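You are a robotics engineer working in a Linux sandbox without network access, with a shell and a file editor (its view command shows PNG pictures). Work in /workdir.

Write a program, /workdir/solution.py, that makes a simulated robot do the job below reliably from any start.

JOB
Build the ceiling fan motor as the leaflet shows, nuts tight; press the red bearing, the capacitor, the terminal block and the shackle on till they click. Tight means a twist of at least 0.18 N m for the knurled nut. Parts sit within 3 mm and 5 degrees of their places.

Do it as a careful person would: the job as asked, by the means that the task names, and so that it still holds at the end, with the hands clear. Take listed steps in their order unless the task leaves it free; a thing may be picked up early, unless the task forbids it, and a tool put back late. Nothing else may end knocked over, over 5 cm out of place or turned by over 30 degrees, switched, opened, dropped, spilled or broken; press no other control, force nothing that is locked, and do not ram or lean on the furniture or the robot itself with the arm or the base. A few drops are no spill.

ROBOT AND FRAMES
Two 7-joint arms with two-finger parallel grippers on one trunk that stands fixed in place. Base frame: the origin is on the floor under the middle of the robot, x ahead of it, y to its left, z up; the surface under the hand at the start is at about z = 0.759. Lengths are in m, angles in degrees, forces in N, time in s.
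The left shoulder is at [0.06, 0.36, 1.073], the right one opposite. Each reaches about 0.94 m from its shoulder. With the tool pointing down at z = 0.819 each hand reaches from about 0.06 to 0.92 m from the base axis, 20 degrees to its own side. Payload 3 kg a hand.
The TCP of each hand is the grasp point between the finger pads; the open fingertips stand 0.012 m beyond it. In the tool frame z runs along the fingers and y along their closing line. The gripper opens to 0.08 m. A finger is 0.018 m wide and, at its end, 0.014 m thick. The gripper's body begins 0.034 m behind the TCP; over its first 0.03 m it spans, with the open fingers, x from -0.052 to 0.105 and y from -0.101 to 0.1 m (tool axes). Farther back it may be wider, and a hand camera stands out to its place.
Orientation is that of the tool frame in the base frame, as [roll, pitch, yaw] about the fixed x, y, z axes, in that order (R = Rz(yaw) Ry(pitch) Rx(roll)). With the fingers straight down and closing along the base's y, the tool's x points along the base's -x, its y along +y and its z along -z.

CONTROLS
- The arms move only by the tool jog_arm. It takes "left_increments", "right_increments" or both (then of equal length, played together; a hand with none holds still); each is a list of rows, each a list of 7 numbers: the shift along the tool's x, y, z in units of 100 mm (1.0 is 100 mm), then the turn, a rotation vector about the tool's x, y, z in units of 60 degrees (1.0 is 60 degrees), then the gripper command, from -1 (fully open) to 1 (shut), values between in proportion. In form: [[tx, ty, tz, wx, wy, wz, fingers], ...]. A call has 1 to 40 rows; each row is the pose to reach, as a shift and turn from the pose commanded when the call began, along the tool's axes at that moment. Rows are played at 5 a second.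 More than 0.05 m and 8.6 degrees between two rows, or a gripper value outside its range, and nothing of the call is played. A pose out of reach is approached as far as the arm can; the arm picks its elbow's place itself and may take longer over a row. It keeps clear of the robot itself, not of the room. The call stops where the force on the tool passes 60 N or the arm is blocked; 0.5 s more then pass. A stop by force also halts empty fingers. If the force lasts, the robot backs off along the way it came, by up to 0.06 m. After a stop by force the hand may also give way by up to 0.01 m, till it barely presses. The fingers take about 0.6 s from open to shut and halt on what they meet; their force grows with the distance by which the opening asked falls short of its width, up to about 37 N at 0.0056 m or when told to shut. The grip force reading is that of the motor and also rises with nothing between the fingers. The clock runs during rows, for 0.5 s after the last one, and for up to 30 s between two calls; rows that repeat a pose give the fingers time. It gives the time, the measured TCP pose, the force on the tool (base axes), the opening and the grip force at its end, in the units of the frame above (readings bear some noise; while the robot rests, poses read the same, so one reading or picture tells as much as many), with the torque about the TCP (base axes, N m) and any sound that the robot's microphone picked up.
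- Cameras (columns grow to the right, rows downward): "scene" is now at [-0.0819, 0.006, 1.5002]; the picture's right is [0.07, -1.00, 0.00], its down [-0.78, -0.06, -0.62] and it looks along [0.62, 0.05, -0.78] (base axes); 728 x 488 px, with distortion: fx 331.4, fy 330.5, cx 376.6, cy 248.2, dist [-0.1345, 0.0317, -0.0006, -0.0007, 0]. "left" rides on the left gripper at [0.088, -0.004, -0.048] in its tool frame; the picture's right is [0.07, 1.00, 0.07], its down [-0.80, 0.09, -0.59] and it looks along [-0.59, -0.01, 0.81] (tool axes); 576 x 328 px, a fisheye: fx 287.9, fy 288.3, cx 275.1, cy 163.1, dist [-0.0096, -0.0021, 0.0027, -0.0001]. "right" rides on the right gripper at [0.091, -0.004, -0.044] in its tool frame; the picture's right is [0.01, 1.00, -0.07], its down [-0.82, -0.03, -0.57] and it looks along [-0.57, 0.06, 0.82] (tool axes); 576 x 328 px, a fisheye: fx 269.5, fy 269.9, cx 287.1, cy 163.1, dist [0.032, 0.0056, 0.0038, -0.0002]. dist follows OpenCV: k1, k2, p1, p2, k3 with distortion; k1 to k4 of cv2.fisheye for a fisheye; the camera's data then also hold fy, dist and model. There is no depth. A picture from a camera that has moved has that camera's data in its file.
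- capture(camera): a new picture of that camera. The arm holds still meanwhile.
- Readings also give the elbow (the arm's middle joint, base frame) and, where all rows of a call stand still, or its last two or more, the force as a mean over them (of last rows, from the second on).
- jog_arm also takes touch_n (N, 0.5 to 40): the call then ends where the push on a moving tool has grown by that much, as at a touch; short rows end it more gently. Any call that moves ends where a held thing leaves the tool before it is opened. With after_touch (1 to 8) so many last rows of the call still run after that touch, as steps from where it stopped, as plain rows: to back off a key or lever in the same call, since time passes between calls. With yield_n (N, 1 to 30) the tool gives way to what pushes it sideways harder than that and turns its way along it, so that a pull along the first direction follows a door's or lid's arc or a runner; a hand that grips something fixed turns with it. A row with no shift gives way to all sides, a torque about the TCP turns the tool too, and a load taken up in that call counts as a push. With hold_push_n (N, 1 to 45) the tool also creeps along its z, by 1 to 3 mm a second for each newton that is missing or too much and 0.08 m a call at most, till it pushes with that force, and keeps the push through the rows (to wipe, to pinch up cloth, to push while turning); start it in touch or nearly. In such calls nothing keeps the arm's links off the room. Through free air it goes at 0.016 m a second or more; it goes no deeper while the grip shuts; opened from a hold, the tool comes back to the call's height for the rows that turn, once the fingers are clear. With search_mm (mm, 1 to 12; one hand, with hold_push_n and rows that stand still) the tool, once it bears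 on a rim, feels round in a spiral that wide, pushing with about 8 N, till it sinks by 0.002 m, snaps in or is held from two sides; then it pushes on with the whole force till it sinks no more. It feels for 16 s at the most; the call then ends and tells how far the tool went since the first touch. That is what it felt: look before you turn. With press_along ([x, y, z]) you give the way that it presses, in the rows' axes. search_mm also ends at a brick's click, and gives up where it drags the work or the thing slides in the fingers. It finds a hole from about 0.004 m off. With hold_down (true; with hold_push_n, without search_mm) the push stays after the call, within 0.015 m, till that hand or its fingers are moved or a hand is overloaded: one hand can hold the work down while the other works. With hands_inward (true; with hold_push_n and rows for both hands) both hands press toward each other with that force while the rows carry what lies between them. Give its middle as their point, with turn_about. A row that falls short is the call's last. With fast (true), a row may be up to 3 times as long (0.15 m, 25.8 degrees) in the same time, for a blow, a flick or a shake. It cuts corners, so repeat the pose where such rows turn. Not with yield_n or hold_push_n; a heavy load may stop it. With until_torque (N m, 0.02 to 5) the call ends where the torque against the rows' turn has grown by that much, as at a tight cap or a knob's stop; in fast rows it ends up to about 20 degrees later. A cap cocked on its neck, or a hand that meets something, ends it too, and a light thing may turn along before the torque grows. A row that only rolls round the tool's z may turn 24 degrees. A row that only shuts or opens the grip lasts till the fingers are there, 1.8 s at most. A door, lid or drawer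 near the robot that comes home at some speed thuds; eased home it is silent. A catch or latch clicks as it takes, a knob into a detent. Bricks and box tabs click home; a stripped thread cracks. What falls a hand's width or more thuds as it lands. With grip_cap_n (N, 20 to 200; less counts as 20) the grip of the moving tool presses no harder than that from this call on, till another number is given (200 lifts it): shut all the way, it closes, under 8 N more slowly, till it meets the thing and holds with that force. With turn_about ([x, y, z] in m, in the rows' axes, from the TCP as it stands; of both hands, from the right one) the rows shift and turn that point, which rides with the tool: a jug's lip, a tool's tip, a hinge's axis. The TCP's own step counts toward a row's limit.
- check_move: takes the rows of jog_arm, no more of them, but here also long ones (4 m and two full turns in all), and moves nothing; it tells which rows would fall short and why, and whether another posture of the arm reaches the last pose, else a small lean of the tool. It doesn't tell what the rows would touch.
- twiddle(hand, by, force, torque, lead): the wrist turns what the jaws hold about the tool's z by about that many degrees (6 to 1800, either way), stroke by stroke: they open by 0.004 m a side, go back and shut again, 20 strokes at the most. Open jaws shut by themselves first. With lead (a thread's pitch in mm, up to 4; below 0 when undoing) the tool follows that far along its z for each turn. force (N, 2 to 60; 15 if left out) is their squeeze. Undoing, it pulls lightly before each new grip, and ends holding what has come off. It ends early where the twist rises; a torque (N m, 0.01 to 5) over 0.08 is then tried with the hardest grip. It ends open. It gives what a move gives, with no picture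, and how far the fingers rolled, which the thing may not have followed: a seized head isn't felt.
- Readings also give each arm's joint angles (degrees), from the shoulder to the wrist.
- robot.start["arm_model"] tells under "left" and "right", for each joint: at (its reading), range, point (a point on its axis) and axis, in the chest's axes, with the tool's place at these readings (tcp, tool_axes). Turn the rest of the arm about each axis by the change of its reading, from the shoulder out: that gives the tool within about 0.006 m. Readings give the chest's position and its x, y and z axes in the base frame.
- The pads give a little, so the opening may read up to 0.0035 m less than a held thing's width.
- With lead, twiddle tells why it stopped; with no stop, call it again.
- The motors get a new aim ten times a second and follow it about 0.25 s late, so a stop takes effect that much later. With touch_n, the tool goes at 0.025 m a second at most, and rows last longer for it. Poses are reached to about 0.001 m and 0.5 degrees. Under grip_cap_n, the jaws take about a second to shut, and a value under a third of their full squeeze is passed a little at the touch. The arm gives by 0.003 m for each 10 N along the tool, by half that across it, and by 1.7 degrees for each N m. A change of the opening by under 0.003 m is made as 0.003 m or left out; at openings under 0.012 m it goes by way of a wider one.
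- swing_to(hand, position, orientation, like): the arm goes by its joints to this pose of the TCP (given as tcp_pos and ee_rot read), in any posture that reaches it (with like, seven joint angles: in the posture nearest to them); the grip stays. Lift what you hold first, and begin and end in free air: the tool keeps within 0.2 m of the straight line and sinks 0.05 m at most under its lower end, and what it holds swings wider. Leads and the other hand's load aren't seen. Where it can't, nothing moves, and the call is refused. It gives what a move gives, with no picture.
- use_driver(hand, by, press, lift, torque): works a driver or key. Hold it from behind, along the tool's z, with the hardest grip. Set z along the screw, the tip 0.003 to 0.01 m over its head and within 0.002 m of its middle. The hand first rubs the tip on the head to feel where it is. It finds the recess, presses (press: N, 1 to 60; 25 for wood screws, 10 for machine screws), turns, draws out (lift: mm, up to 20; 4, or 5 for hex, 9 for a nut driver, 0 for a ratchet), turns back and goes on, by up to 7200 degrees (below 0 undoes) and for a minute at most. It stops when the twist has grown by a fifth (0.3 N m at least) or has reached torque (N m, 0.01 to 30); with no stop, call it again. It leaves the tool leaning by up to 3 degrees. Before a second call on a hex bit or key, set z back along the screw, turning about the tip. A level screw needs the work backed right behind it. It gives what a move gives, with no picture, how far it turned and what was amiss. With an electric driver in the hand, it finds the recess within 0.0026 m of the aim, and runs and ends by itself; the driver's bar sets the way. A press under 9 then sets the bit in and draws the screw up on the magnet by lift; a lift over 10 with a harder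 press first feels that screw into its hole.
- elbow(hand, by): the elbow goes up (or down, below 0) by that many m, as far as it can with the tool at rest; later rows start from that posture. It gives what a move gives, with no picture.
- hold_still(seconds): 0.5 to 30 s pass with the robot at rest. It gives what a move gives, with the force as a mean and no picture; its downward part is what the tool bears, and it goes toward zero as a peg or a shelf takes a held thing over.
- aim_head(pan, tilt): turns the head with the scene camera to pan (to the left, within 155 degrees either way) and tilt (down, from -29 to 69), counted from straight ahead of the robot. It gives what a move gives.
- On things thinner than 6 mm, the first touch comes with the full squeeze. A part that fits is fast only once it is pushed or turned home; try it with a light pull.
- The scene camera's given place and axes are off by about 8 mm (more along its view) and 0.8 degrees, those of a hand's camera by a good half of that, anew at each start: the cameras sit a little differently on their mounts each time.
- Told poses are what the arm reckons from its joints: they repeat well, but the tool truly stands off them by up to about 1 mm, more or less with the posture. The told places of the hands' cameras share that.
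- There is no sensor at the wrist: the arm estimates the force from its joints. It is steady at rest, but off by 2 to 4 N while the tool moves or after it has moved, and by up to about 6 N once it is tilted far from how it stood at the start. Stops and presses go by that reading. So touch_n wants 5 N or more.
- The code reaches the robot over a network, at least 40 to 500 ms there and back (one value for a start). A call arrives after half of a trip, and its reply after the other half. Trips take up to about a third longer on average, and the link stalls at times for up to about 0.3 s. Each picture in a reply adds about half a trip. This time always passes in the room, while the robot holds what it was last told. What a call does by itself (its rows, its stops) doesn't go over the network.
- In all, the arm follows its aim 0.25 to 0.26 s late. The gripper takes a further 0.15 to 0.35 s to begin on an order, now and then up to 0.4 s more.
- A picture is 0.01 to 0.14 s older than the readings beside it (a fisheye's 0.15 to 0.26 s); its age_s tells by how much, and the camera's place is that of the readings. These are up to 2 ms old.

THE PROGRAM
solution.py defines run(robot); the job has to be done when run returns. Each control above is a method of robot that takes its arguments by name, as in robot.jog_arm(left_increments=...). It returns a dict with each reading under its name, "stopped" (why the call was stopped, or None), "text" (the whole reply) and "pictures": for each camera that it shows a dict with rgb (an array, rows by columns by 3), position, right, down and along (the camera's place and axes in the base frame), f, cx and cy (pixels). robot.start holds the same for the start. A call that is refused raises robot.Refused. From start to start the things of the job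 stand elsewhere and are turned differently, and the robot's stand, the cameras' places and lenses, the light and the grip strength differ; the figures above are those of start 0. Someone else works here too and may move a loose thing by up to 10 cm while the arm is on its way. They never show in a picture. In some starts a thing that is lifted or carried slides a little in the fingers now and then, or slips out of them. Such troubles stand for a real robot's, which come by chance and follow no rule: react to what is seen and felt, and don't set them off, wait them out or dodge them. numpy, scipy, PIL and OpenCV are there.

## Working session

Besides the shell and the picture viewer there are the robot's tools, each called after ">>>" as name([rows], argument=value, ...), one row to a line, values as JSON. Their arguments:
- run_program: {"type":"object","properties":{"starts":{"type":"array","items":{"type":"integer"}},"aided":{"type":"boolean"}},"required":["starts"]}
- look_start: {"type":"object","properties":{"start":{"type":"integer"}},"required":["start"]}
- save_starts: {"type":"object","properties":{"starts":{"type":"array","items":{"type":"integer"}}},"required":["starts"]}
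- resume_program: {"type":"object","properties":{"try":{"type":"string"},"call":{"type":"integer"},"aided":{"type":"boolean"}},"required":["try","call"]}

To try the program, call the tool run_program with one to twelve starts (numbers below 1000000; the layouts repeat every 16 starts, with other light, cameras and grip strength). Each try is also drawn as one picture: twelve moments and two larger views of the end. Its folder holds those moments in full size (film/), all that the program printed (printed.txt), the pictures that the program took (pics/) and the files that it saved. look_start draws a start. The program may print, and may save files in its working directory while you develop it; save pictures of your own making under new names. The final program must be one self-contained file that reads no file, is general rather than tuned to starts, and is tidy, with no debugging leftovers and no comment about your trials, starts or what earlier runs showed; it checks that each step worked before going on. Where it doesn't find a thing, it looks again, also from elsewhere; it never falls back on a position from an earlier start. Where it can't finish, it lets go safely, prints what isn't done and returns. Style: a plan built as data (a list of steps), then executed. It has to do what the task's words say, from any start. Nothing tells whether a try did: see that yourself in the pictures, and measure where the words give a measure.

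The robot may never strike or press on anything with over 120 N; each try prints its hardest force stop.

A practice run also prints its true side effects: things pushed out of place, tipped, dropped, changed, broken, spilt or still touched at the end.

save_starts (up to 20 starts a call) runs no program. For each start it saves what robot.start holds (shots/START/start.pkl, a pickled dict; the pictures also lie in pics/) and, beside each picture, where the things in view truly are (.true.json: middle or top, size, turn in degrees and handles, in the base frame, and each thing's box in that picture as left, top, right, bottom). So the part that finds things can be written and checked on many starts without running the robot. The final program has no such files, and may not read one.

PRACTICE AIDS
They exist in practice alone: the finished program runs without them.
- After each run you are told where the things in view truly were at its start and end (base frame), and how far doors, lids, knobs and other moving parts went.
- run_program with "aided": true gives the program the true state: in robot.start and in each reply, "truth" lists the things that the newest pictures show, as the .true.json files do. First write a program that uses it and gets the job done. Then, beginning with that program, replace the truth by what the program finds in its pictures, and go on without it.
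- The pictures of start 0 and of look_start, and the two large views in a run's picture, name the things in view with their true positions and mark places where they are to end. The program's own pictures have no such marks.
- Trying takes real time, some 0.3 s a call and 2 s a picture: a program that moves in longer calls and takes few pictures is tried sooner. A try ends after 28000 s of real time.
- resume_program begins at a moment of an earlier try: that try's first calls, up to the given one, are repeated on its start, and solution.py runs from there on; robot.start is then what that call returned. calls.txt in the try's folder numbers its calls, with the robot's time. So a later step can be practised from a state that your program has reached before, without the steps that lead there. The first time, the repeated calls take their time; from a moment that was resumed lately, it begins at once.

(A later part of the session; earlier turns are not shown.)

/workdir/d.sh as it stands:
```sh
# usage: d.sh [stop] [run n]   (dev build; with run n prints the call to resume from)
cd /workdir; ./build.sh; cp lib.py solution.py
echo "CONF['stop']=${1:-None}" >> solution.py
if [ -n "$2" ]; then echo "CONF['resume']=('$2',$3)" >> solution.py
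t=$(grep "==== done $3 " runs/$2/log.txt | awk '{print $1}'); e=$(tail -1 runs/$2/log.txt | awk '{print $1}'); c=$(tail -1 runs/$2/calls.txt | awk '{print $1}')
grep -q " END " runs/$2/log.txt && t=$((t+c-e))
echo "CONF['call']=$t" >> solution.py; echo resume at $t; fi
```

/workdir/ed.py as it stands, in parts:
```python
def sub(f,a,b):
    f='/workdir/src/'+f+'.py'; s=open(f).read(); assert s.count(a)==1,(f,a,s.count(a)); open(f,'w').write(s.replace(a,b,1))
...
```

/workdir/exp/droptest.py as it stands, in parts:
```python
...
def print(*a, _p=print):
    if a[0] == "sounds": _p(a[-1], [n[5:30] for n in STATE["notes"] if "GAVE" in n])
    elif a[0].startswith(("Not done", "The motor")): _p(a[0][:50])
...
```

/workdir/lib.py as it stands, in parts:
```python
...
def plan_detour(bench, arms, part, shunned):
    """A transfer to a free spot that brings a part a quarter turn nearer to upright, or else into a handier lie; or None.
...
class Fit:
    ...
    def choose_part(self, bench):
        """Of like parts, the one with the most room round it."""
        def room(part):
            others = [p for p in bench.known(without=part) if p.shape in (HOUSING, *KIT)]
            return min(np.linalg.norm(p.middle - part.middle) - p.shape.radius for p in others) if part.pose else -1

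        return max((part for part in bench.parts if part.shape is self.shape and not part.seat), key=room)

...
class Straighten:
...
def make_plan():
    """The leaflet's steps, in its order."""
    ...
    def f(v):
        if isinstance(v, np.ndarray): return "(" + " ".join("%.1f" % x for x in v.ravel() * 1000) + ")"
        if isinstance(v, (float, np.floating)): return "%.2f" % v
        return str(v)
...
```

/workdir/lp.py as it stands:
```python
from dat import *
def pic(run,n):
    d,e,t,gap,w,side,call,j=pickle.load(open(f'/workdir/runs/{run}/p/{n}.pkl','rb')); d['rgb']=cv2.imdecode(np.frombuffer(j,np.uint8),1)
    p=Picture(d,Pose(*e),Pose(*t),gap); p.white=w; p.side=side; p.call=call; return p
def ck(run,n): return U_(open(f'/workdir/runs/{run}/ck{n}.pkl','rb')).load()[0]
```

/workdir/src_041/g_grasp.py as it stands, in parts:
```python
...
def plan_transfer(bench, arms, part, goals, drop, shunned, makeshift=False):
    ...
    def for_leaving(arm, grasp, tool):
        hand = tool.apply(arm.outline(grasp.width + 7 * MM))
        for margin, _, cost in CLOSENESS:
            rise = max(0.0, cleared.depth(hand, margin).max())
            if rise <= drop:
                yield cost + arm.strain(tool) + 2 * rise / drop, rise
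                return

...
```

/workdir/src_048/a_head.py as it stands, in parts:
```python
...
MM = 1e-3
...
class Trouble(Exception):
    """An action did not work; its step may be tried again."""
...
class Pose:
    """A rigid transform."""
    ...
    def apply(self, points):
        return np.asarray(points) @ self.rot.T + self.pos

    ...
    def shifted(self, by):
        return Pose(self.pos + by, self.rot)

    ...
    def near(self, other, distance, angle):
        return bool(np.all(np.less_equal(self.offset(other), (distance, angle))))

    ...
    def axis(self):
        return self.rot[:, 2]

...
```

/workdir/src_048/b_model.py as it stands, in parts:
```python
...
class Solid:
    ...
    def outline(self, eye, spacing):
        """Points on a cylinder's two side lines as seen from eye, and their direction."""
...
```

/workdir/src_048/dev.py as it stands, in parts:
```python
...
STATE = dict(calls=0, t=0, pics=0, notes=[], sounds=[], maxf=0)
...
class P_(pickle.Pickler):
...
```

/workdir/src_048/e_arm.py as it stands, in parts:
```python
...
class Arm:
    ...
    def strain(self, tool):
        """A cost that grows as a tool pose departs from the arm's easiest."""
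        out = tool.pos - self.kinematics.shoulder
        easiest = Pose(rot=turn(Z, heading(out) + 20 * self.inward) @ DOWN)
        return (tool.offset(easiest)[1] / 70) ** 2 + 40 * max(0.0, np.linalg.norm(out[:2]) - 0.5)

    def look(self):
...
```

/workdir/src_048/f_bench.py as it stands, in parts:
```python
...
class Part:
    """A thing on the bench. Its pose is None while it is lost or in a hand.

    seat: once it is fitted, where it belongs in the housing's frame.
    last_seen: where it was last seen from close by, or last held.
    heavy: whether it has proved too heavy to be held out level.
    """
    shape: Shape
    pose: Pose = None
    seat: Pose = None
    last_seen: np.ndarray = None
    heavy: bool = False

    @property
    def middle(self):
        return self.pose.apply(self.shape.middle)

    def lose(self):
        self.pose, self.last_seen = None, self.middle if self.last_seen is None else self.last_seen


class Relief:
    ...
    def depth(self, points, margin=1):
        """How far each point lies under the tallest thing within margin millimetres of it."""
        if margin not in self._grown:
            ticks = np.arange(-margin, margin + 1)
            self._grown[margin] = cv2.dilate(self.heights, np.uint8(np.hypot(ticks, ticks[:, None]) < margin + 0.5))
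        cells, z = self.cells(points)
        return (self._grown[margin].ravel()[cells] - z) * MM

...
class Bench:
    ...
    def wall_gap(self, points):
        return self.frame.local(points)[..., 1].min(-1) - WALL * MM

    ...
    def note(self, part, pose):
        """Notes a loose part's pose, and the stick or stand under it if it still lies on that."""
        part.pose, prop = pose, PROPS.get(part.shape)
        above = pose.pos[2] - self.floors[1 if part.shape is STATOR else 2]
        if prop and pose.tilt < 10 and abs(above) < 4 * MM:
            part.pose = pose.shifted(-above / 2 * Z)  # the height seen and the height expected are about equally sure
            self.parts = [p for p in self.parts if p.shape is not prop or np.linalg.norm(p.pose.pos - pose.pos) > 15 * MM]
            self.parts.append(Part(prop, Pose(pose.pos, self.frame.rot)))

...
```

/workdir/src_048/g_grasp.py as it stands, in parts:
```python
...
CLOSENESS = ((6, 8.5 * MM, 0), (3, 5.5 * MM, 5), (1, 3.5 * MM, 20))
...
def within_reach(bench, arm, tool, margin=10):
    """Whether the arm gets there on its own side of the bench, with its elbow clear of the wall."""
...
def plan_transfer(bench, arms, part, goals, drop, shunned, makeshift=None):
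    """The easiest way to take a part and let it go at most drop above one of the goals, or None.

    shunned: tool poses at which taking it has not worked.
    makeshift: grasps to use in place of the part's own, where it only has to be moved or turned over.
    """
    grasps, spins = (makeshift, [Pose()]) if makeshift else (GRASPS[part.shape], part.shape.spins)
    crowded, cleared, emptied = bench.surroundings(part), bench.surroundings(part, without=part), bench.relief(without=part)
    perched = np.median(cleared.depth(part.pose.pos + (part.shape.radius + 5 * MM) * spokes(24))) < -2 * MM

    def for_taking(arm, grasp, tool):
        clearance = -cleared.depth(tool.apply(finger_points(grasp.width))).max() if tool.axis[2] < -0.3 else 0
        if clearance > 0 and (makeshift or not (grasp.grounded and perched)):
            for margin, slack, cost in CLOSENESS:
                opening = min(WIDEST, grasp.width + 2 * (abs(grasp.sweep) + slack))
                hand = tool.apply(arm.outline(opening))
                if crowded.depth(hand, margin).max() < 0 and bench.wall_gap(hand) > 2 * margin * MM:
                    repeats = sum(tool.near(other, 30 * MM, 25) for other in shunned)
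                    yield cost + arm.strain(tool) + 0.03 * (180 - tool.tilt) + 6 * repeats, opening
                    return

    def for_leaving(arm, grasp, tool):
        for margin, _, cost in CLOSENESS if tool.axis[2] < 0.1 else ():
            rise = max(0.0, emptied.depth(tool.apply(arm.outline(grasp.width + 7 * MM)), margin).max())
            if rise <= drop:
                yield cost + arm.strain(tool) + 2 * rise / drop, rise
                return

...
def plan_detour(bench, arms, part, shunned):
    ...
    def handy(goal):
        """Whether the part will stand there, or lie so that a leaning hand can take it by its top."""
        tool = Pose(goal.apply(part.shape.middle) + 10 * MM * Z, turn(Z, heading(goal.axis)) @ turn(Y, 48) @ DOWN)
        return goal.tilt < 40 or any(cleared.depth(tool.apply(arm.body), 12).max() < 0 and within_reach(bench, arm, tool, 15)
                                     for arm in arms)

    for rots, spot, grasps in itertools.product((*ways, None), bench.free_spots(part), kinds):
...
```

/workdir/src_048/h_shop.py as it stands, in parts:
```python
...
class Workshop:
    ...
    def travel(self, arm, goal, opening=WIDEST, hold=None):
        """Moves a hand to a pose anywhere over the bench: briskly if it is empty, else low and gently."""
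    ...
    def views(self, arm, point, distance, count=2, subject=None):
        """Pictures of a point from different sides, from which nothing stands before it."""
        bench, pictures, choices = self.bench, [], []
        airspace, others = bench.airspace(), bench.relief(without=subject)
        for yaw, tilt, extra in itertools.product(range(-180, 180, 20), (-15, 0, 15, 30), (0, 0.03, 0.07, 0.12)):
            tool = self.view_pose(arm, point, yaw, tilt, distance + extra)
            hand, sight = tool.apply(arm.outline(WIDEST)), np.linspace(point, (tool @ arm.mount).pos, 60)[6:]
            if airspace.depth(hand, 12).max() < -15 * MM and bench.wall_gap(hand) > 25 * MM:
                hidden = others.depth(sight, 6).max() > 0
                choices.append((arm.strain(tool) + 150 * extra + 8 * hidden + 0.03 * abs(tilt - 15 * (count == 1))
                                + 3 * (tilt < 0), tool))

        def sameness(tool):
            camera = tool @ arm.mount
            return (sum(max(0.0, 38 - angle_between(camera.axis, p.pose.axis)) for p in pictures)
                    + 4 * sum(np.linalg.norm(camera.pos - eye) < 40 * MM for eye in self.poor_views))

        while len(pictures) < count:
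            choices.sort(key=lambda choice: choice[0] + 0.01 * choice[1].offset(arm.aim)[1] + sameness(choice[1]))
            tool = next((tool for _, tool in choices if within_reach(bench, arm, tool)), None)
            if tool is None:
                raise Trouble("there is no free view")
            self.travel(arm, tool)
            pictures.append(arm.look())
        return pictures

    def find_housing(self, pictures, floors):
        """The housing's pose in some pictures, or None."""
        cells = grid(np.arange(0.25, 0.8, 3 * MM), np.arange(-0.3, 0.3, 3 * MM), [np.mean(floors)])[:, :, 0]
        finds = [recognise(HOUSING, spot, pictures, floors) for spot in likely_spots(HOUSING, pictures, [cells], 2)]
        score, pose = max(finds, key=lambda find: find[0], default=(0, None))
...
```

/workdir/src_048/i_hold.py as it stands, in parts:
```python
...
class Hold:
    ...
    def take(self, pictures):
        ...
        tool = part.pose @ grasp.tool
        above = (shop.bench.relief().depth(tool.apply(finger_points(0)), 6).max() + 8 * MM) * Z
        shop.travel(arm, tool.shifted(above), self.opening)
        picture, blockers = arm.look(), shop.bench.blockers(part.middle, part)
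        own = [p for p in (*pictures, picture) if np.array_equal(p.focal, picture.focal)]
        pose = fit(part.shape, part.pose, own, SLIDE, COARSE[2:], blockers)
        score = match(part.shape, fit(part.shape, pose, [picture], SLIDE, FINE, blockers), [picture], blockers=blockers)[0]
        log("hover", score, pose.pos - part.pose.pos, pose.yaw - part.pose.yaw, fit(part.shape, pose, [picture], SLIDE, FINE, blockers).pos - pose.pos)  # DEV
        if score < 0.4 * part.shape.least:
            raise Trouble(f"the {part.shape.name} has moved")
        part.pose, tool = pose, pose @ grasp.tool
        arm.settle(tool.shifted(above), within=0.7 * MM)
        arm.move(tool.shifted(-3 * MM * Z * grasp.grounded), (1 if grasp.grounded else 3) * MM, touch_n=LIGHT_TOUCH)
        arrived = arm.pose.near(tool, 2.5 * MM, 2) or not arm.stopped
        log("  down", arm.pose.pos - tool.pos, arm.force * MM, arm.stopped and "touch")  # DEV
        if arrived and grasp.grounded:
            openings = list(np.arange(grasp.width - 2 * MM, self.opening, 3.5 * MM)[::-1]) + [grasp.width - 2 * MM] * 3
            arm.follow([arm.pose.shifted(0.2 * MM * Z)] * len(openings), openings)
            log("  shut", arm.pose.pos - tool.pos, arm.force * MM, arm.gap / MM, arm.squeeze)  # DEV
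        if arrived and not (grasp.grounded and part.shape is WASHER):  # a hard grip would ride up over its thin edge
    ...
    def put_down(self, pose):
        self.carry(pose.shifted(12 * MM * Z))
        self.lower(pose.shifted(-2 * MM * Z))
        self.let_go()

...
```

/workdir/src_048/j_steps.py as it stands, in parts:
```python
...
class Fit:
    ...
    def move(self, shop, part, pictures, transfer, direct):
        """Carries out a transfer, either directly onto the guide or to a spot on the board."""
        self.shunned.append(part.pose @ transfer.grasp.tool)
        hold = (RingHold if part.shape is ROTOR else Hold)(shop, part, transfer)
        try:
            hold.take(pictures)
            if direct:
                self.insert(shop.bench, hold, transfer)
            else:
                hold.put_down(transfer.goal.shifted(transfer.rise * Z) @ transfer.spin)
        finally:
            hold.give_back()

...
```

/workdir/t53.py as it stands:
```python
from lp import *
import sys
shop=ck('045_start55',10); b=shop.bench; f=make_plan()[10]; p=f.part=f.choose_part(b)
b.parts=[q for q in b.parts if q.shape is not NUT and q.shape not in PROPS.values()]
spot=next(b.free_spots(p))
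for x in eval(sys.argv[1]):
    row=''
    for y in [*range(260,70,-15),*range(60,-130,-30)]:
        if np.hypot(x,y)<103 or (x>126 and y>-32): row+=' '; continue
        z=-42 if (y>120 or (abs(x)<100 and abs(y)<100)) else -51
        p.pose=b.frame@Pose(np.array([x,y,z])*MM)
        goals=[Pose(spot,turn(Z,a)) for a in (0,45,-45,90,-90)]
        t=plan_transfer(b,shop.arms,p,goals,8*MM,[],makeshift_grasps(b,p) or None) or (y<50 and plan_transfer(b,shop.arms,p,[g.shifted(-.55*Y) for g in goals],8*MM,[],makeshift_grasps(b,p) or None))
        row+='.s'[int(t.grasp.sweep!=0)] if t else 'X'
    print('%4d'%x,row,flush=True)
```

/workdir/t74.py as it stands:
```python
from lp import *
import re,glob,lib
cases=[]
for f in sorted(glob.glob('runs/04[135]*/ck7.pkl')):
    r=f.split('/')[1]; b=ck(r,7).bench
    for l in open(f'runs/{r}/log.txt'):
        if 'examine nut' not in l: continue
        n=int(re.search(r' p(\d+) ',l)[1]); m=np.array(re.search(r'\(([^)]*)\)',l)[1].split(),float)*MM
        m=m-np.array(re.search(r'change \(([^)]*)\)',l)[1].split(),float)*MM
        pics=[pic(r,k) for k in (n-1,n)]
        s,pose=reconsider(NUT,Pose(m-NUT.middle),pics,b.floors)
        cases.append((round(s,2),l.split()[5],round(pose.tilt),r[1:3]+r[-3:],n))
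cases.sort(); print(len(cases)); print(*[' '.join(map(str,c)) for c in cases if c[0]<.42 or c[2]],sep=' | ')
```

```bash
cd /workdir; sed 's/  */ /g' runs/048_start75/log.txt | awk '$1>=1175 && $1<=1350' | grep -vE "lower|unload|plan|examine" | cut -c1-130 | awk '{if($4=="at"){printf "%s%s%s ", $5" ",$6" ",$7} else print}'; grep -h "^ *[0-9]* .*  at (" runs/048_*/log.txt | wc -l; for r in runs/048_*; do echo -n "$r: "; awk '/==== done/{printf "%s:%d ", $6, n; n=0} /   at \(/{n++}' $r/log.txt | sed -E 's/[0-9]+:[01] //g'; echo; done
```

```text
1178 2432 p200 press 7.50 1.37 (-0.2 1.4) (-0.0 -0.3) (-0.1 -0.7 -10.0) 
1179 2434 p200 press 10.70 0.97 (-1.7 -0.5) (0.8 0.6) (-0.1 -0.7 -10.0) 
1180 2435 p200 press 14.00 0.87 (-1.8 -0.5) (0.8 0.6) (-0.0 -0.7 -10.0) 
1181 2437 p200 press 17.80 0.77 (-3.1 -1.5) (0.8 0.7) (-0.0 -0.7 -10.0) 
1182 2438 p200 press 19.50 0.67 (-3.3 -1.8) (0.8 0.9) (-0.0 -0.7 -10.0) 
1183 2440 p200 press 22.70 0.27 (-4.6 -2.6) (0.9 1.2) (-0.0 -0.7 -10.0) 
1184 2442 p200 ~ ['heard: snap']
1184 2442 p200 press 24.10 -0.93 (-4.1 -1.9) (0.9 1.7) (-0.0 -0.7 -10.0) heard: snap
1192 2454 p202 carrier 0.45 (-0.4 -0.2 1.8) yaw -1.20 lean -3.00 
1192 2454 p202 inspect 0.48 0.57 (-0.5 0.3 0.3) tilt 3.34 yaw 0.36 
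1192 2454 p202 motor 0.49 0.44 (597.2 17.2 811.8) -5.69
1192 2454 p202 carrier 0.48 (-0.4 0.1 1.8) yaw -1.22 lean -3.00 
1192 2454 p202 ==== done 19 press on the terminal block q [[37, 29, 0, 96, 0, 55, 62], [-9, 20, 0, 100, 0, 60, -9]]
1201 2474 p205 hover 0.27 (0.0 0.0 0.0) 0.01 (0.1 0.7 0.0)
1203 2480 p205 down (0.1 -0.3 0.4) (2.6 -0.4 -1.4) None
1204 2482 p205 gripped True 25.50 27.00 (-0.0 -0.3 0.4) 47.80
1223 2519 p209 hover 0.47 (-0.0 -0.1 0.0) -4.55 (-0.2 -0.5 0.0)
1225 2525 p209 down (-0.2 0.0 -0.3) (2.6 -0.9 -2.5) None
1226 2528 p209 gripped True 26.60 27.00 (-0.3 0.0 -0.3) 48.00
1231 2536 p211 in hand 0.87 (0.0 0.0 0.0) 0.00 0.87
(0.9 -0.3 6.6) (0.4 -0.0 6.7) (0.6 -0.4 6.5) (1.7 0.2 6.7) (1.4 0.5 6.6) (0.9 0.5 6.5) (0.4 -0.3 6.4) (2.2 -0.3 6.0) (0.5 0.2 6.5) (1.7 -0.5 6.0) (0.1 -0.1 6.0) (1.5 -0.8 5.9) (0.3 -1.6 5.7) (-0.1 -1.1 5.7) (-0.3 -0.1 6.3) (0.9 1.3 6.7) (1.0 0.8 6.5) (-0.1 1.1 6.5) (-0.6 -0.1 6.0) (1.5 -1.6 5.4) 1281 2642 p211 TROUBLE press on the capacitor the capacitor did not go in ['attempt', 'do', 'fetch', 'move', 'insert']
1295 2665 p215 motor 0.44 0.48 (597.1 17.2 811.8) -5.67
1295 2665 p215 carrier 0.51 (0.1 0.5 1.0) yaw 0.82 lean 0.00 
1298 2670 p216 hover 0.57 (-0.1 -0.0 0.0) -1.41 (-0.1 -0.0 0.0)
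1300 2676 p216 down (0.2 0.5 -0.0) (1.3 -1.3 0.0) None
1301 2678 p216 gripped True 26.90 27.00 (0.3 0.5 -0.0) 48.00
1306 2687 p218 in hand 0.90 (0.0 0.0 0.0) 0.00 0.90
(0.8 -0.4 5.5) (0.5 0.3 5.6) (0.3 0.1 5.6) (1.6 0.6 5.8) (0.7 -0.6 5.1) (-0.4 -0.1 5.1) (2.0 -0.7 5.2) (1.0 0.7 5.7) (0.7 0.7 5.5) (1.3 -0.3 5.5) (0.2 -1.1 4.7) 1332 2739 p218 press 19.00 1.84 (-2.7 -3.0) (1.5 -0.9) (0.1 0.7 -10.0) 
1333 2741 p218 press 21.00 1.64 (-2.4 -2.8) (1.7 -0.9) (0.1 0.7 -10.0) 
1334 2742 p218 press 23.60 1.24 (-2.6 -3.3) (2.2 -1.0) (0.1 0.7 -10.0) 
1335 2744 p218 press 25.80 0.24 (-2.7 -3.7) (2.9 -0.8) (0.1 0.7 -10.0) 
1336 2746 p218 press 28.30 0.14 (-2.3 -3.7) (3.0 -0.9) (0.1 0.7 -10.0) 
1337 2747 p218 ~ ['heard: snap']
1337 2747 p218 press 26.80 -2.86 (-1.3 -4.9) (3.6 -0.7) (0.1 0.7 -10.0) heard: snap
1349 2767 p220 carrier 0.37 (-0.0 0.0 -0.2) yaw 5.69 lean 3.00 
1349 2767 p220 inspect 0.41 0.48 (-1.0 -1.4 3.0) tilt 3.10 yaw 9.28 
1349 2767 p220 motor 0.49 0.47 (597.1 17.1 811.8) -5.70
1349 2767 p220 carrier 0.37 (-0.2 -0.0 0.3) yaw 5.78 lean 3.00 
413
runs/048_start65: 20:3 
runs/048_start68: 13:3 
runs/048_start69: 8:2 11:2 13:3 15:10 20:13 
runs/048_start70: 11:2 15:21 
runs/048_start71: 
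runs/048_start72: 9:5 
runs/048_start73: 
runs/048_start74: 8:4 10:11 11:3 13:2 
runs/048_start75: 8:22 9:3 10:8 20:31 
runs/048_start76: 
runs/048_start77: 7:21 8:21 9:3 10:21 
runs/048_start78: 20:2 
```

```bash
cd /workdir; cat ed.py; cat > e5.py <<'E'
from ed import *
sub('g_grasp','''    def for_taking(arm, grasp, tool):
''','''    def effort(arm, tool):
        return arm.strain(tool) + 6 * sum(tool.near(other, 30 * MM, 25) for other in shunned)

    def for_taking(arm, grasp, tool):
''')
sub('g_grasp','''                    repeats = sum(tool.near(other, 30 * MM, 25) for other in shunned)
                    yield cost + arm.strain(tool) + 0.03 * (180 - tool.tilt) + 6 * repeats, opening
''','''                    yield cost + effort(arm, tool) + 0.03 * (180 - tool.tilt), opening
''')
sub('g_grasp','''bench.wall_gap(hand) > 2 * margin * MM:''','''bench.wall_gap(hand) > (6 + 3 * margin) * MM:''')
sub('g_grasp','''        for margin, _, cost in CLOSENESS if tool.axis[2] < 0.1 else ():
            rise = max(0.0, emptied.depth(tool.apply(arm.outline(grasp.width + 7 * MM)), margin).max())
            if rise <= drop:
                yield cost + arm.strain(tool) + 2 * rise / drop, rise
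''','''        hand = tool.apply(arm.outline(grasp.width + 7 * MM))
        for margin, _, cost in CLOSENESS if tool.axis[2] < 0.1 and bench.wall_gap(hand) > 30 * MM else ():
            rise = max(0.0, emptied.depth(hand, margin).max())
            if rise <= drop:
                yield cost + effort(arm, tool) + 2 * rise / drop, rise
''')
sub('g_grasp','shunned: tool poses at which taking it has not worked.','shunned: tool poses at which taking it or putting it down has not worked.')
sub('g_grasp','''        return goal.tilt < 40 or any(cleared.depth(tool.apply(arm.body), 12).max() < 0 and within_reach(bench, arm, tool, 15)
                                     for arm in arms)
''','''        hand = tool.apply(arms[0].body)
        roomy = cleared.depth(hand, 12).max() < 0 and bench.wall_gap(hand) > 30 * MM
        return goal.tilt < 40 or (roomy and any(within_reach(bench, arm, tool, 15) for arm in arms))
''')
sub('j_steps','''                hold.put_down(transfer.goal.shifted(transfer.rise * Z) @ transfer.spin)
''','''                goal = transfer.goal.shifted(transfer.rise * Z) @ transfer.spin
                self.shunned.append(goal @ transfer.grasp.tool)
                hold.put_down(goal)
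                self.shunned.pop()
''')
sub('i_hold','''        if score < 0.4 * part.shape.least:
            raise Trouble(f"the {part.shape.name} has moved")
        part.pose, tool = pose, pose @ grasp.tool
''','''        if score > 0.4 * part.shape.least:
            part.pose, tool = pose, pose @ grasp.tool
        elif np.linalg.norm(part.middle - part.missed_at) > 3 * MM:
            part.missed_at = part.middle
            raise Trouble(f"the {part.shape.name} seems to have moved")
''')
sub('f_bench','''    heavy: whether''','''    missed_at: where the look before a grip did not show it; if it is found there again, that look was misled.
    heavy: whether''')
sub('f_bench','''    heavy: bool = False
''','''    missed_at: np.ndarray = np.inf
    heavy: bool = False
''')
sub('f_bench','self.parts.append(Part(prop, Pose(pose.pos, self.frame.rot)))','self.parts.append(Part(prop, Pose(part.pose.pos, self.frame.rot)))')
sub('h_shop','''            self.travel(arm, tool)
            pictures.append(arm.look())
        return pictures
''','''            try:
                self.travel(arm, tool)
            except Trouble:
                self.poor_views.append((tool @ arm.mount).pos)
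                raise
            pictures.append(arm.look())
        return pictures
''')
sub('m_plan','tries=6','tries=8')
E
PYTHONPATH=. python e5.py; ./d.sh None; cat dr.sh; cat t75.py | head -30
```

```text
def sub(f,a,b):
    f='/workdir/src/'+f+'.py'; s=open(f).read(); assert s.count(a)==1,(f,a,s.count(a)); open(f,'w').write(s.replace(a,b,1))
def cut(f,a,b,new):
    f='/workdir/src/'+f+'.py'; s=open(f).read(); assert s.count(a)==1,(f,a,s.count(a)); i=s.index(a); j=s.index(b,i+1) if b else len(s); open(f,'w').write(s[:i]+new+s[j:])
(OMP_NUM_THREADS=1 python t66.py 46 41 47 48 52n 47w 49w 49x 48b > o1.txt 2>&1 & OMP_NUM_THREADS=1 python t66.py 53n 52w 53w 49b 52b 52x 53x 53y 47b > o2.txt 2>&1; wait); cat o1.txt o2.txt
from lp import *
import sys,time,lib
rng=np.random.default_rng(int(sys.argv[1])); LIM=float(sys.argv[2])
_wr=lib.within_reach
def wr(bench,arm,tool,margin=10):
    return _wr(bench,arm,tool,margin) and (arm.side=='left' or arm.kinematics.solve(tool,margin)[4]<LIM)
lib.within_reach=wr
for r in sys.argv[3:]:
  for n in (18,19,19,21,21):
    shop=ck('045_start'+r,n); b=shop.bench; f=make_plan()[n]; p=f.part=f.choose_part(b)
    if not p.pose: continue
    up=p.shape.sides[rng.integers(len(p.shape.sides))]; yaw=rng.uniform(0,360)
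    p.pose=p.shape.lying(turn(Z,yaw)@turn_onto(up,Z),np.array([*p.middle[:2],b.floors[1]]))
    s='%s %s (%.2f %.2f) t%.0f:'%(r,p.shape.name[:5],*p.middle[:2],p.pose.tilt); t0=time.time()
    for k in range(5):
        d=p.pose.tilt<20 and lib.plan_transfer(b,shop.arms,p,[f.place(b)],f.drop*MM,[])
        t=d or lib.plan_detour(b,shop.arms,p,[])
        if not t: s+=' NONE'; break
        q=[t.arm.kinematics.solve(x@t.grasp.tool,0)[4] for x in (p.pose,t.goal@t.spin)]
        s+=' %s[%.0f %.0f]>%s'%(t.arm.side[0],*q,'OK' if d else round(t.goal.tilt))
        if d: break
        g=t.goal@t.spin; tl=round(g.tilt/90)*90
        p.pose=p.shape.lying(turn(unit(np.cross(Z,g.axis)+1e-9*X),tl-g.tilt)@g.rot,np.array([*g.apply(p.shape.middle)[:2],b.floors[1]]))
    print(s,'%.0fs'%(time.time()-t0),flush=True)
```

```bash
cd /workdir; sed -i 's/bench.wall_gap(hand) > (6 + 3 \* margin) \* MM/bench.wall_gap(hand) > 4 * margin * MM/' src/g_grasp.py; ./d.sh None; sed -i "s/'045_start'/'048_start'/" t75.py; (OMP_NUM_THREADS=1 timeout 550 python t75.py 1 999 70 77 75 65 > o1.txt 2>&1 & OMP_NUM_THREADS=1 timeout 550 python t75.py 2 999 70 68 71 72 > o2.txt 2>&1; wait); cat o1.txt o2.txt | grep -v plan
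```

```text
70 termi (0.41 -0.31) t90: r[-37 47]>90 r[-58 58]>0 r[2 -13]>OK 12s
70 capac (0.49 -0.44) t180: r[-67 63]>90 r[-45 -4]>0 r[-0 -0]>OK 12s
70 capac (0.49 -0.44) t180: r[-42 65]>90 r[-45 -4]>0 r[-0 -0]>OK 12s
Traceback (most recent call last):
  File "/workdir/t75.py", line 10, in <module>
  File "/workdir/lp.py", line 5, in ck
    def ck(run,n): return U_(open(f'/workdir/runs/{run}/ck{n}.pkl','rb')).load()[0]
                             ~~~~^^^^^^^^^^^^^^^^^^^^^^^^^^^^^^^^^^^^^^^
FileNotFoundError: [Errno 2] No such file or directory: '/workdir/runs/048_start70/ck21.pkl'
70 termi (0.41 -0.31) t180: r[24 57]>90 r[-58 58]>0 r[2 -13]>OK 2s
70 capac (0.49 -0.43) t90: r[-96 15]>0 r[-22 -4]>OK 2s
70 capac (0.49 -0.43) t90: r[-29 65]>0 r[-0 -0]>OK 5s
Traceback (most recent call last):
  File "/workdir/t75.py", line 10, in <module>
  File "/workdir/lp.py", line 5, in ck
    def ck(run,n): return U_(open(f'/workdir/runs/{run}/ck{n}.pkl','rb')).load()[0]
                             ~~~~^^^^^^^^^^^^^^^^^^^^^^^^^^^^^^^^^^^^^^^
FileNotFoundError: [Errno 2] No such file or directory: '/workdir/runs/048_start70/ck21.pkl'
```

```bash
cd /workdir; (OMP_NUM_THREADS=1 timeout 550 python t75.py 1 999 77 75 65 74 76 > o1.txt 2>&1 & OMP_NUM_THREADS=1 timeout 550 python t75.py 2 999 68 71 72 78 69 > o2.txt 2>&1; wait); cat o1.txt o2.txt | grep -c ">OK";  cat o1.txt o2.txt | grep -v ">OK"; cat > t80.py <<'E'
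from lp import *
import lib
shop=ck('048_start70',19); b=shop.bench; f=make_plan()[19]; p=f.part=f.choose_part(b)
t=lib.plan_detour(b,shop.arms,p,[]); e=t.goal@t.spin@t.grasp.tool
print(t.goal.pos,t.goal.tilt,e.yaw,b.wall_gap(e.apply(t.arm.body)))
E
python t80.py
```

```text
50
[ 0.49391147 -0.37757355  0.7659    ] 1.3423227789836561e-14 -31.991700619186155 0.035223834752861394
```

>>> run_program(starts=[70,73,79,80,81,82,83,84,85,86,87,88])

```text
start 70: the simulator could not run this start; take another

start 73: the simulator could not run this start; take another

start 79: the simulator could not run this start; take another

start 80: the simulator could not run this start; take another

start 81: the simulator could not run this start; take another

start 82: the simulator could not run this start; take another

start 83: the simulator could not run this start; take another

start 84: the simulator could not run this start; take another

start 85: the simulator could not run this start; take another

start 86: the simulator could not run this start; take another

start 87: the simulator could not run this start; take another

start 88: the simulator could not run this start; take another
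```

```bash
cd /workdir; df -h /workdir /tmp | cat; free -m; du -sh runs; ls runs | tail -4; ps aux --sort=-%mem | head -5 | cut -c1-160; python -c "import solution; print('ok')"; tail -2 solution.py
```

```text
Filesystem      Size  Used Avail Use% Mounted on
/dev/vda        252G   20G   62G  25% /
/dev/vda        252G   20G   62G  25% /
               total        used        free      shared  buff/cache   available
Mem:            3984         412        2720          13        1129        3571
Swap:              0           0           0
18G	runs
049_start85
049_start86
049_start87
049_start88
USER       PID %CPU %MEM    VSZ   RSS TTY      STAT START   TIME COMMAND
root         1  0.3  0.3  67068 14700 ?        S<Ll Jan04   6:38 /process_api --firecracker-init --addr 0.0.0.0:2024 --max-ws-buffer-size 32768 --block-local-co
agent    10837  0.0  0.1   7112  4212 ?        R    18:39   0:00 ps aux --sort=-%mem
agent      449  0.0  0.0   6480  3780 ?        Ss   Jan04   0:01 bash /dev/fd/3
ok
    _run(STATE["robot"])
CONF['stop']=None
```

```bash
cd /workdir; for r in runs/049_*; do echo $r $(ls $r | wc -l) $(tail -1 $r/log.txt 2>/dev/null | cut -c1-100); done; ls -la --time-style=full-iso runs/049_start85 | head; ls -la --time-style=full-iso solution.py; du -sh runs/048_start75/*/ ; du -sh runs/048_start75
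```

```text
runs/049_start70 20 770 1242 p162 motor 0.37 0.36 (424.7 18.3 807.9) 4.80
runs/049_start73 20 721 1402 p145 motor 0.32 0.36 (503.5 -7.5 819.2) -6.14
runs/049_start79 20 753 1310 p149 motor 0.32 0.31 (477.0 8.5 814.3) 7.05
runs/049_start80 20 723 1357 p147 motor 0.42 0.34 (477.7 -37.2 808.8) -4.86
runs/049_start81 20 743 1249 p145 motor 0.42 0.38 (589.0 51.6 810.2) -1.36
runs/049_start82 20 756 1204 p151 motor 0.35 0.34 (515.3 22.3 810.1) 3.80
runs/049_start83 20 752 1324 p147 motor 0.36 0.33 (463.2 4.4 802.5) 3.80
runs/049_start84 20 717 1121 p149 motor 0.39 0.35 (479.8 61.8 808.9) -1.55
runs/049_start85 20 787 1338 p151 motor 0.41 0.36 (558.3 -70.7 801.4) 0.32
runs/049_start86 20 721 1217 p147 motor 0.34 0.32 (426.7 18.5 807.8) 5.42
runs/049_start87 20 784 1194 p157 motor 0.34 0.29 (449.5 -48.2 801.5) -2.43
runs/049_start88 20 803 1350 p165 motor 0.41 0.35 (435.8 61.4 803.6) -1.21
total 236336
drwxr-xr-x   5 agent agent     4096 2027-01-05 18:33:37.333718694 +0000 .
drwxr-xr-x 159 agent agent     4096 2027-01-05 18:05:35.736174597 +0000 ..
drwxr-xr-x   2 agent agent    36864 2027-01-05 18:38:14.592808065 +0000 .link
-rw-r--r--   1 agent agent 16113495 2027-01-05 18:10:47.908187764 +0000 ck1.pkl
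-rw-r--r--   1 agent agent 16117767 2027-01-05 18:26:15.914510511 +0000 ck10.pkl
-rw-r--r--   1 agent agent 16118240 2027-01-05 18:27:59.286514871 +0000 ck11.pkl
-rw-r--r--   1 agent agent 16118730 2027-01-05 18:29:21.922518357 +0000 ck12.pkl
-rw-r--r--   1 agent agent 16119128 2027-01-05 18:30:24.826521010 +0000 ck13.pkl
-rw-r--r--   1 agent agent 16119524 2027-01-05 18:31:51.426524663 +0000 ck14.pkl
-rw-r--r-- 1 agent agent 127700 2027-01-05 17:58:07.471171426 +0000 solution.py
3.1M	runs/048_start75/film/
23M	runs/048_start75/p/
67M	runs/048_start75/pics/
447M	runs/048_start75
```

```bash
cd /workdir; cat src/dev.py | sed -n '40,83p'; for r in runs/049_*; do echo $r $(date -r $r/log.txt +%T) $(grep -c TROUBLE $r/log.txt); grep TROUBLE $r/log.txt | sed 's/  */ /g' | cut -c1-130; done; du -c runs/*/ck*.pkl | tail -1; du -c -s runs/*/pics | tail -1
```

```text
CLASSES = {k: v for k, v in list(globals().items()) if isinstance(v, type) and v.__module__ == Pose.__module__}
class P_(pickle.Pickler):
    def persistent_id(self, o):
        if isinstance(o, Shape): return ("s", o.name)
        if isinstance(o, type) and CLASSES.get(o.__name__) is o: return ("c", o.__name__)
        if o is STATE.get("robot", 0): return ("r", 0)
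class U_(pickle.Unpickler):
    def persistent_load(self, i): return SHAPES[i[1]] if i[0] == "s" else CLASSES[i[1]] if i[0] == "c" else STATE.get("robot")
def checkpoint(shop, plan):
    n = len(make_plan()) - len(plan)
    log("==== done", n, make_plan()[n - 1].name, "q", [a.angles.round().astype(int).tolist() for a in shop.arms])
    with open("ck%d.pkl" % n, "wb") as o: P_(o).dump((shop, STATE["calls"]))
    if CONF["stop"] == n: del plan[:]
def restore(shop, plan):
    for k in CONF.get("skip", ()): plan[k - 1].do = lambda shop: None
    if CONF["resume"]:
        name, n = CONF["resume"]
        fresh = shop
        shop, calls = U_(open("/workdir/runs/%s/ck%d.pkl" % (name, n), "rb")).load()
        for a, b in zip([shop, *shop.arms], [fresh, *fresh.arms]): a.__dict__ = {**b.__dict__, **a.__dict__}
        for a, b in zip(shop.arms, fresh.arms): a.body = b.body
        STATE["calls"] += CONF.get("call", calls)
        for p in shop.bench.known(): p.pose = Pose(p.pose.pos, Rotation.from_matrix(p.pose.rot).as_matrix())
        for a in shop.arms: a._read(STATE["robot"].start)
        return shop, plan[n:]
    return shop, plan
def summary(shop):
    log("END", [(p.shape.name, (p.middle * 1000).round(1).tolist()) for p in shop.bench.fitted()][:1])
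    print("sounds", *STATE["sounds"], "| notes", STATE["notes"][:12], "| maxF %.0f pics %d cpu %.0f" % (STATE["maxf"], STATE["pics"], time.process_time()))
class Counting:
    def __init__(self, robot): self._r = robot
    def __getattr__(self, k):
        v = getattr(self._r, k)
        if k in ("start", "Refused"): return v
        def call(*a, **kw):
            STATE["calls"] += 1
            r = v(*a, **kw)
            if r.get("truth"): STATE["truth"] = r["truth"]
            return r
        return call
_run = run
def run(robot):
    STATE["robot"] = Counting(robot)
    _run(STATE["robot"])
runs/049_start70 18:36:46 1
 598 870 p128 TROUBLE put on nut 2 the left arm did not get through (stopped in row 17 (left hand): the held thing left the tool; 
runs/049_start73 18:37:02 0
runs/049_start79 18:36:14 1
 214 358 p48 TROUBLE lay in the rotor ring the rotor ring is too heavy to be carried level ['attempt', 'do', 'fetch', 'move', 'tak
runs/049_start80 18:35:24 0
runs/049_start81 18:37:40 0
runs/049_start82 18:37:19 0
runs/049_start83 18:36:41 0
runs/049_start84 18:36:29 0
runs/049_start85 18:37:31 0
runs/049_start86 18:36:50 0
runs/049_start87 18:37:31 0
runs/049_start88 18:36:53 2
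 40 53 p13 TROUBLE find the parts the lower housing is not to be seen ['attempt', 'do', 'get_bearings']
 704 1135 p147 TROUBLE put on nut 3 the nut has shifted in the fingers ['attempt', 'do', 'fetch', 'move', 'insert', 'check']
10548752	total
5143876	total
```

```bash
cd /workdir; grep -oh "0[0-9][0-9]_start" t66.py t53.py t72.py t74.py t75.py f.sh $(grep -oh "t[0-9]*.py" f.sh | sort -u) | sort -u | tr '\n' ' '; rm -f runs/0[0-3][0-9]_*/ck*.pkl runs/049_*/ck[2-9].pkl runs/049_*/ck1[0-4].pkl; for r in runs/0[0-3][0-9]_* runs/04[0-7]_*; do rm -f $r/pics/*.png; done; du -sh runs
python - <<'E'
s=open('/workdir/src/dev.py').read()
s=s.replace('''    with open("ck%d.pkl" % n, "wb") as o: P_(o).dump((shop, STATE["calls"]))
''','''    bare = shop.bench.__dict__.pop("bare", None)
    with open("ck%d.pkl" % n, "wb") as o: P_(o).dump((shop, STATE["calls"]))
    if bare: shop.bench.__dict__["bare"] = bare
''')
open('/workdir/src/dev.py','w').write(s)
E
./d.sh None; head -14 runs/049_start88/log.txt | sed 's/  */ /g' | cut -c1-170; python pv.py 049_start88 4 3 4 5 6 7 8 9 10 11 12 13 14; sed -n '/def find_mount_error/,/^def [a-eg-z]/p' src/c_picture.py
```

```text
043_start 045_start 048_start 12G	runs
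 9 9 p3 housing 0.14
 12 14 p4 housing 0.11
 15 20 p5 housing 0.23
 40 53 p13 calibration 650 1523 0.19 (-4.5 -2.6 3.9) (-0.2 -0.2 0.2)
 40 53 p13 housing 0.08
 40 53 p13 TROUBLE find the parts the lower housing is not to be seen ['attempt', 'do', 'get_bearings']
 49 68 p14 housing 0.34
 74 100 p22 calibration 665 1552 0.28 (-4.4 -2.5 3.2) (-0.3 -0.2 0.1)
 74 100 p22 housing 0.59
 79 114 p22 touched (0.0 -0.8 -0.7) (-0.4 1.1 -0.3)
 80 116 p22 NOTE height -0.83 (-1.7 -0.6 6.1) 
 111 161 p30 calibration 519 1383 0.19 (3.6 0.1 3.8) (-0.2 0.3 -0.5)
 111 161 p30 housing 0.67
 115 175 p30 touched (-0.2 0.2 0.3) (-3.1 -1.3 1.3)
def find_mount_error(pictures):
    """The pose of a camera relative to its told pose, from features seen in several pictures."""
    sift, matcher = cv2.SIFT_create(900, contrastThreshold=0.015), cv2.BFMatcher()
    features = []
    for picture in pictures:
        points, codes = sift.detectAndCompute(cv2.cvtColor(picture.rgb, cv2.COLOR_RGB2GRAY), None)
        features.append((picture.bearings(np.array([p.pt for p in points]) - 0.25), codes))
    index, bearings = [], []
    for i, j in itertools.combinations(range(len(pictures)), 2):
        for best, second in matcher.knnMatch(features[i][1], features[j][1], k=2):
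            a, b = features[i][0][best.queryIdx], features[j][0][best.trainIdx]
            rides_along = np.linalg.norm(a - b) < 0.01
            if best.distance < 0.75 * second.distance and not rides_along:
                index.append((i, j))
                bearings.append((a, b))
    index, bearings = np.array(index), np.array(bearings)
    rots = np.array([p.told.rot for p in pictures])[index]
    places = np.array([p.told.pos for p in pictures])[index]

    def as_pose(x):
        return Pose(x[:3], cv2.Rodrigues(x[3:])[0])

    def misses(x):
        """How far the two rays of each match pass each other, in about pixels."""
        error = as_pose(x)
        rays = np.einsum("nkij,nkj->nki", rots, bearings @ error.rot.T)
        base = np.diff(places + rots @ error.pos, axis=1)
        scale = np.sqrt((np.cross(rays, base) ** 2).sum((1, 2)))
        return (np.cross(rays[:, 0], rays[:, 1]) * base[:, 0]).sum(1) / scale * pictures[0].focal[0]

    x = np.zeros(6)
    for limit, softness in ((20, 3), (4, 0.7), (1.2, 0.3)):
        good = np.abs(misses(x)) < limit
        x = least_squares(lambda v: misses(v)[good], x, loss="cauchy", f_scale=softness, x_scale=0.01).x
    log("calibration", good.sum(), len(good), np.median(np.abs(misses(x)[good])), x[:3], np.degrees(x[3:]) * MM)  # DEV
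    if good.sum() < 100 or np.linalg.norm(x[:3]) > 25 * MM:
        raise Trouble("too few features to calibrate the camera")
    return as_pose(x)
```

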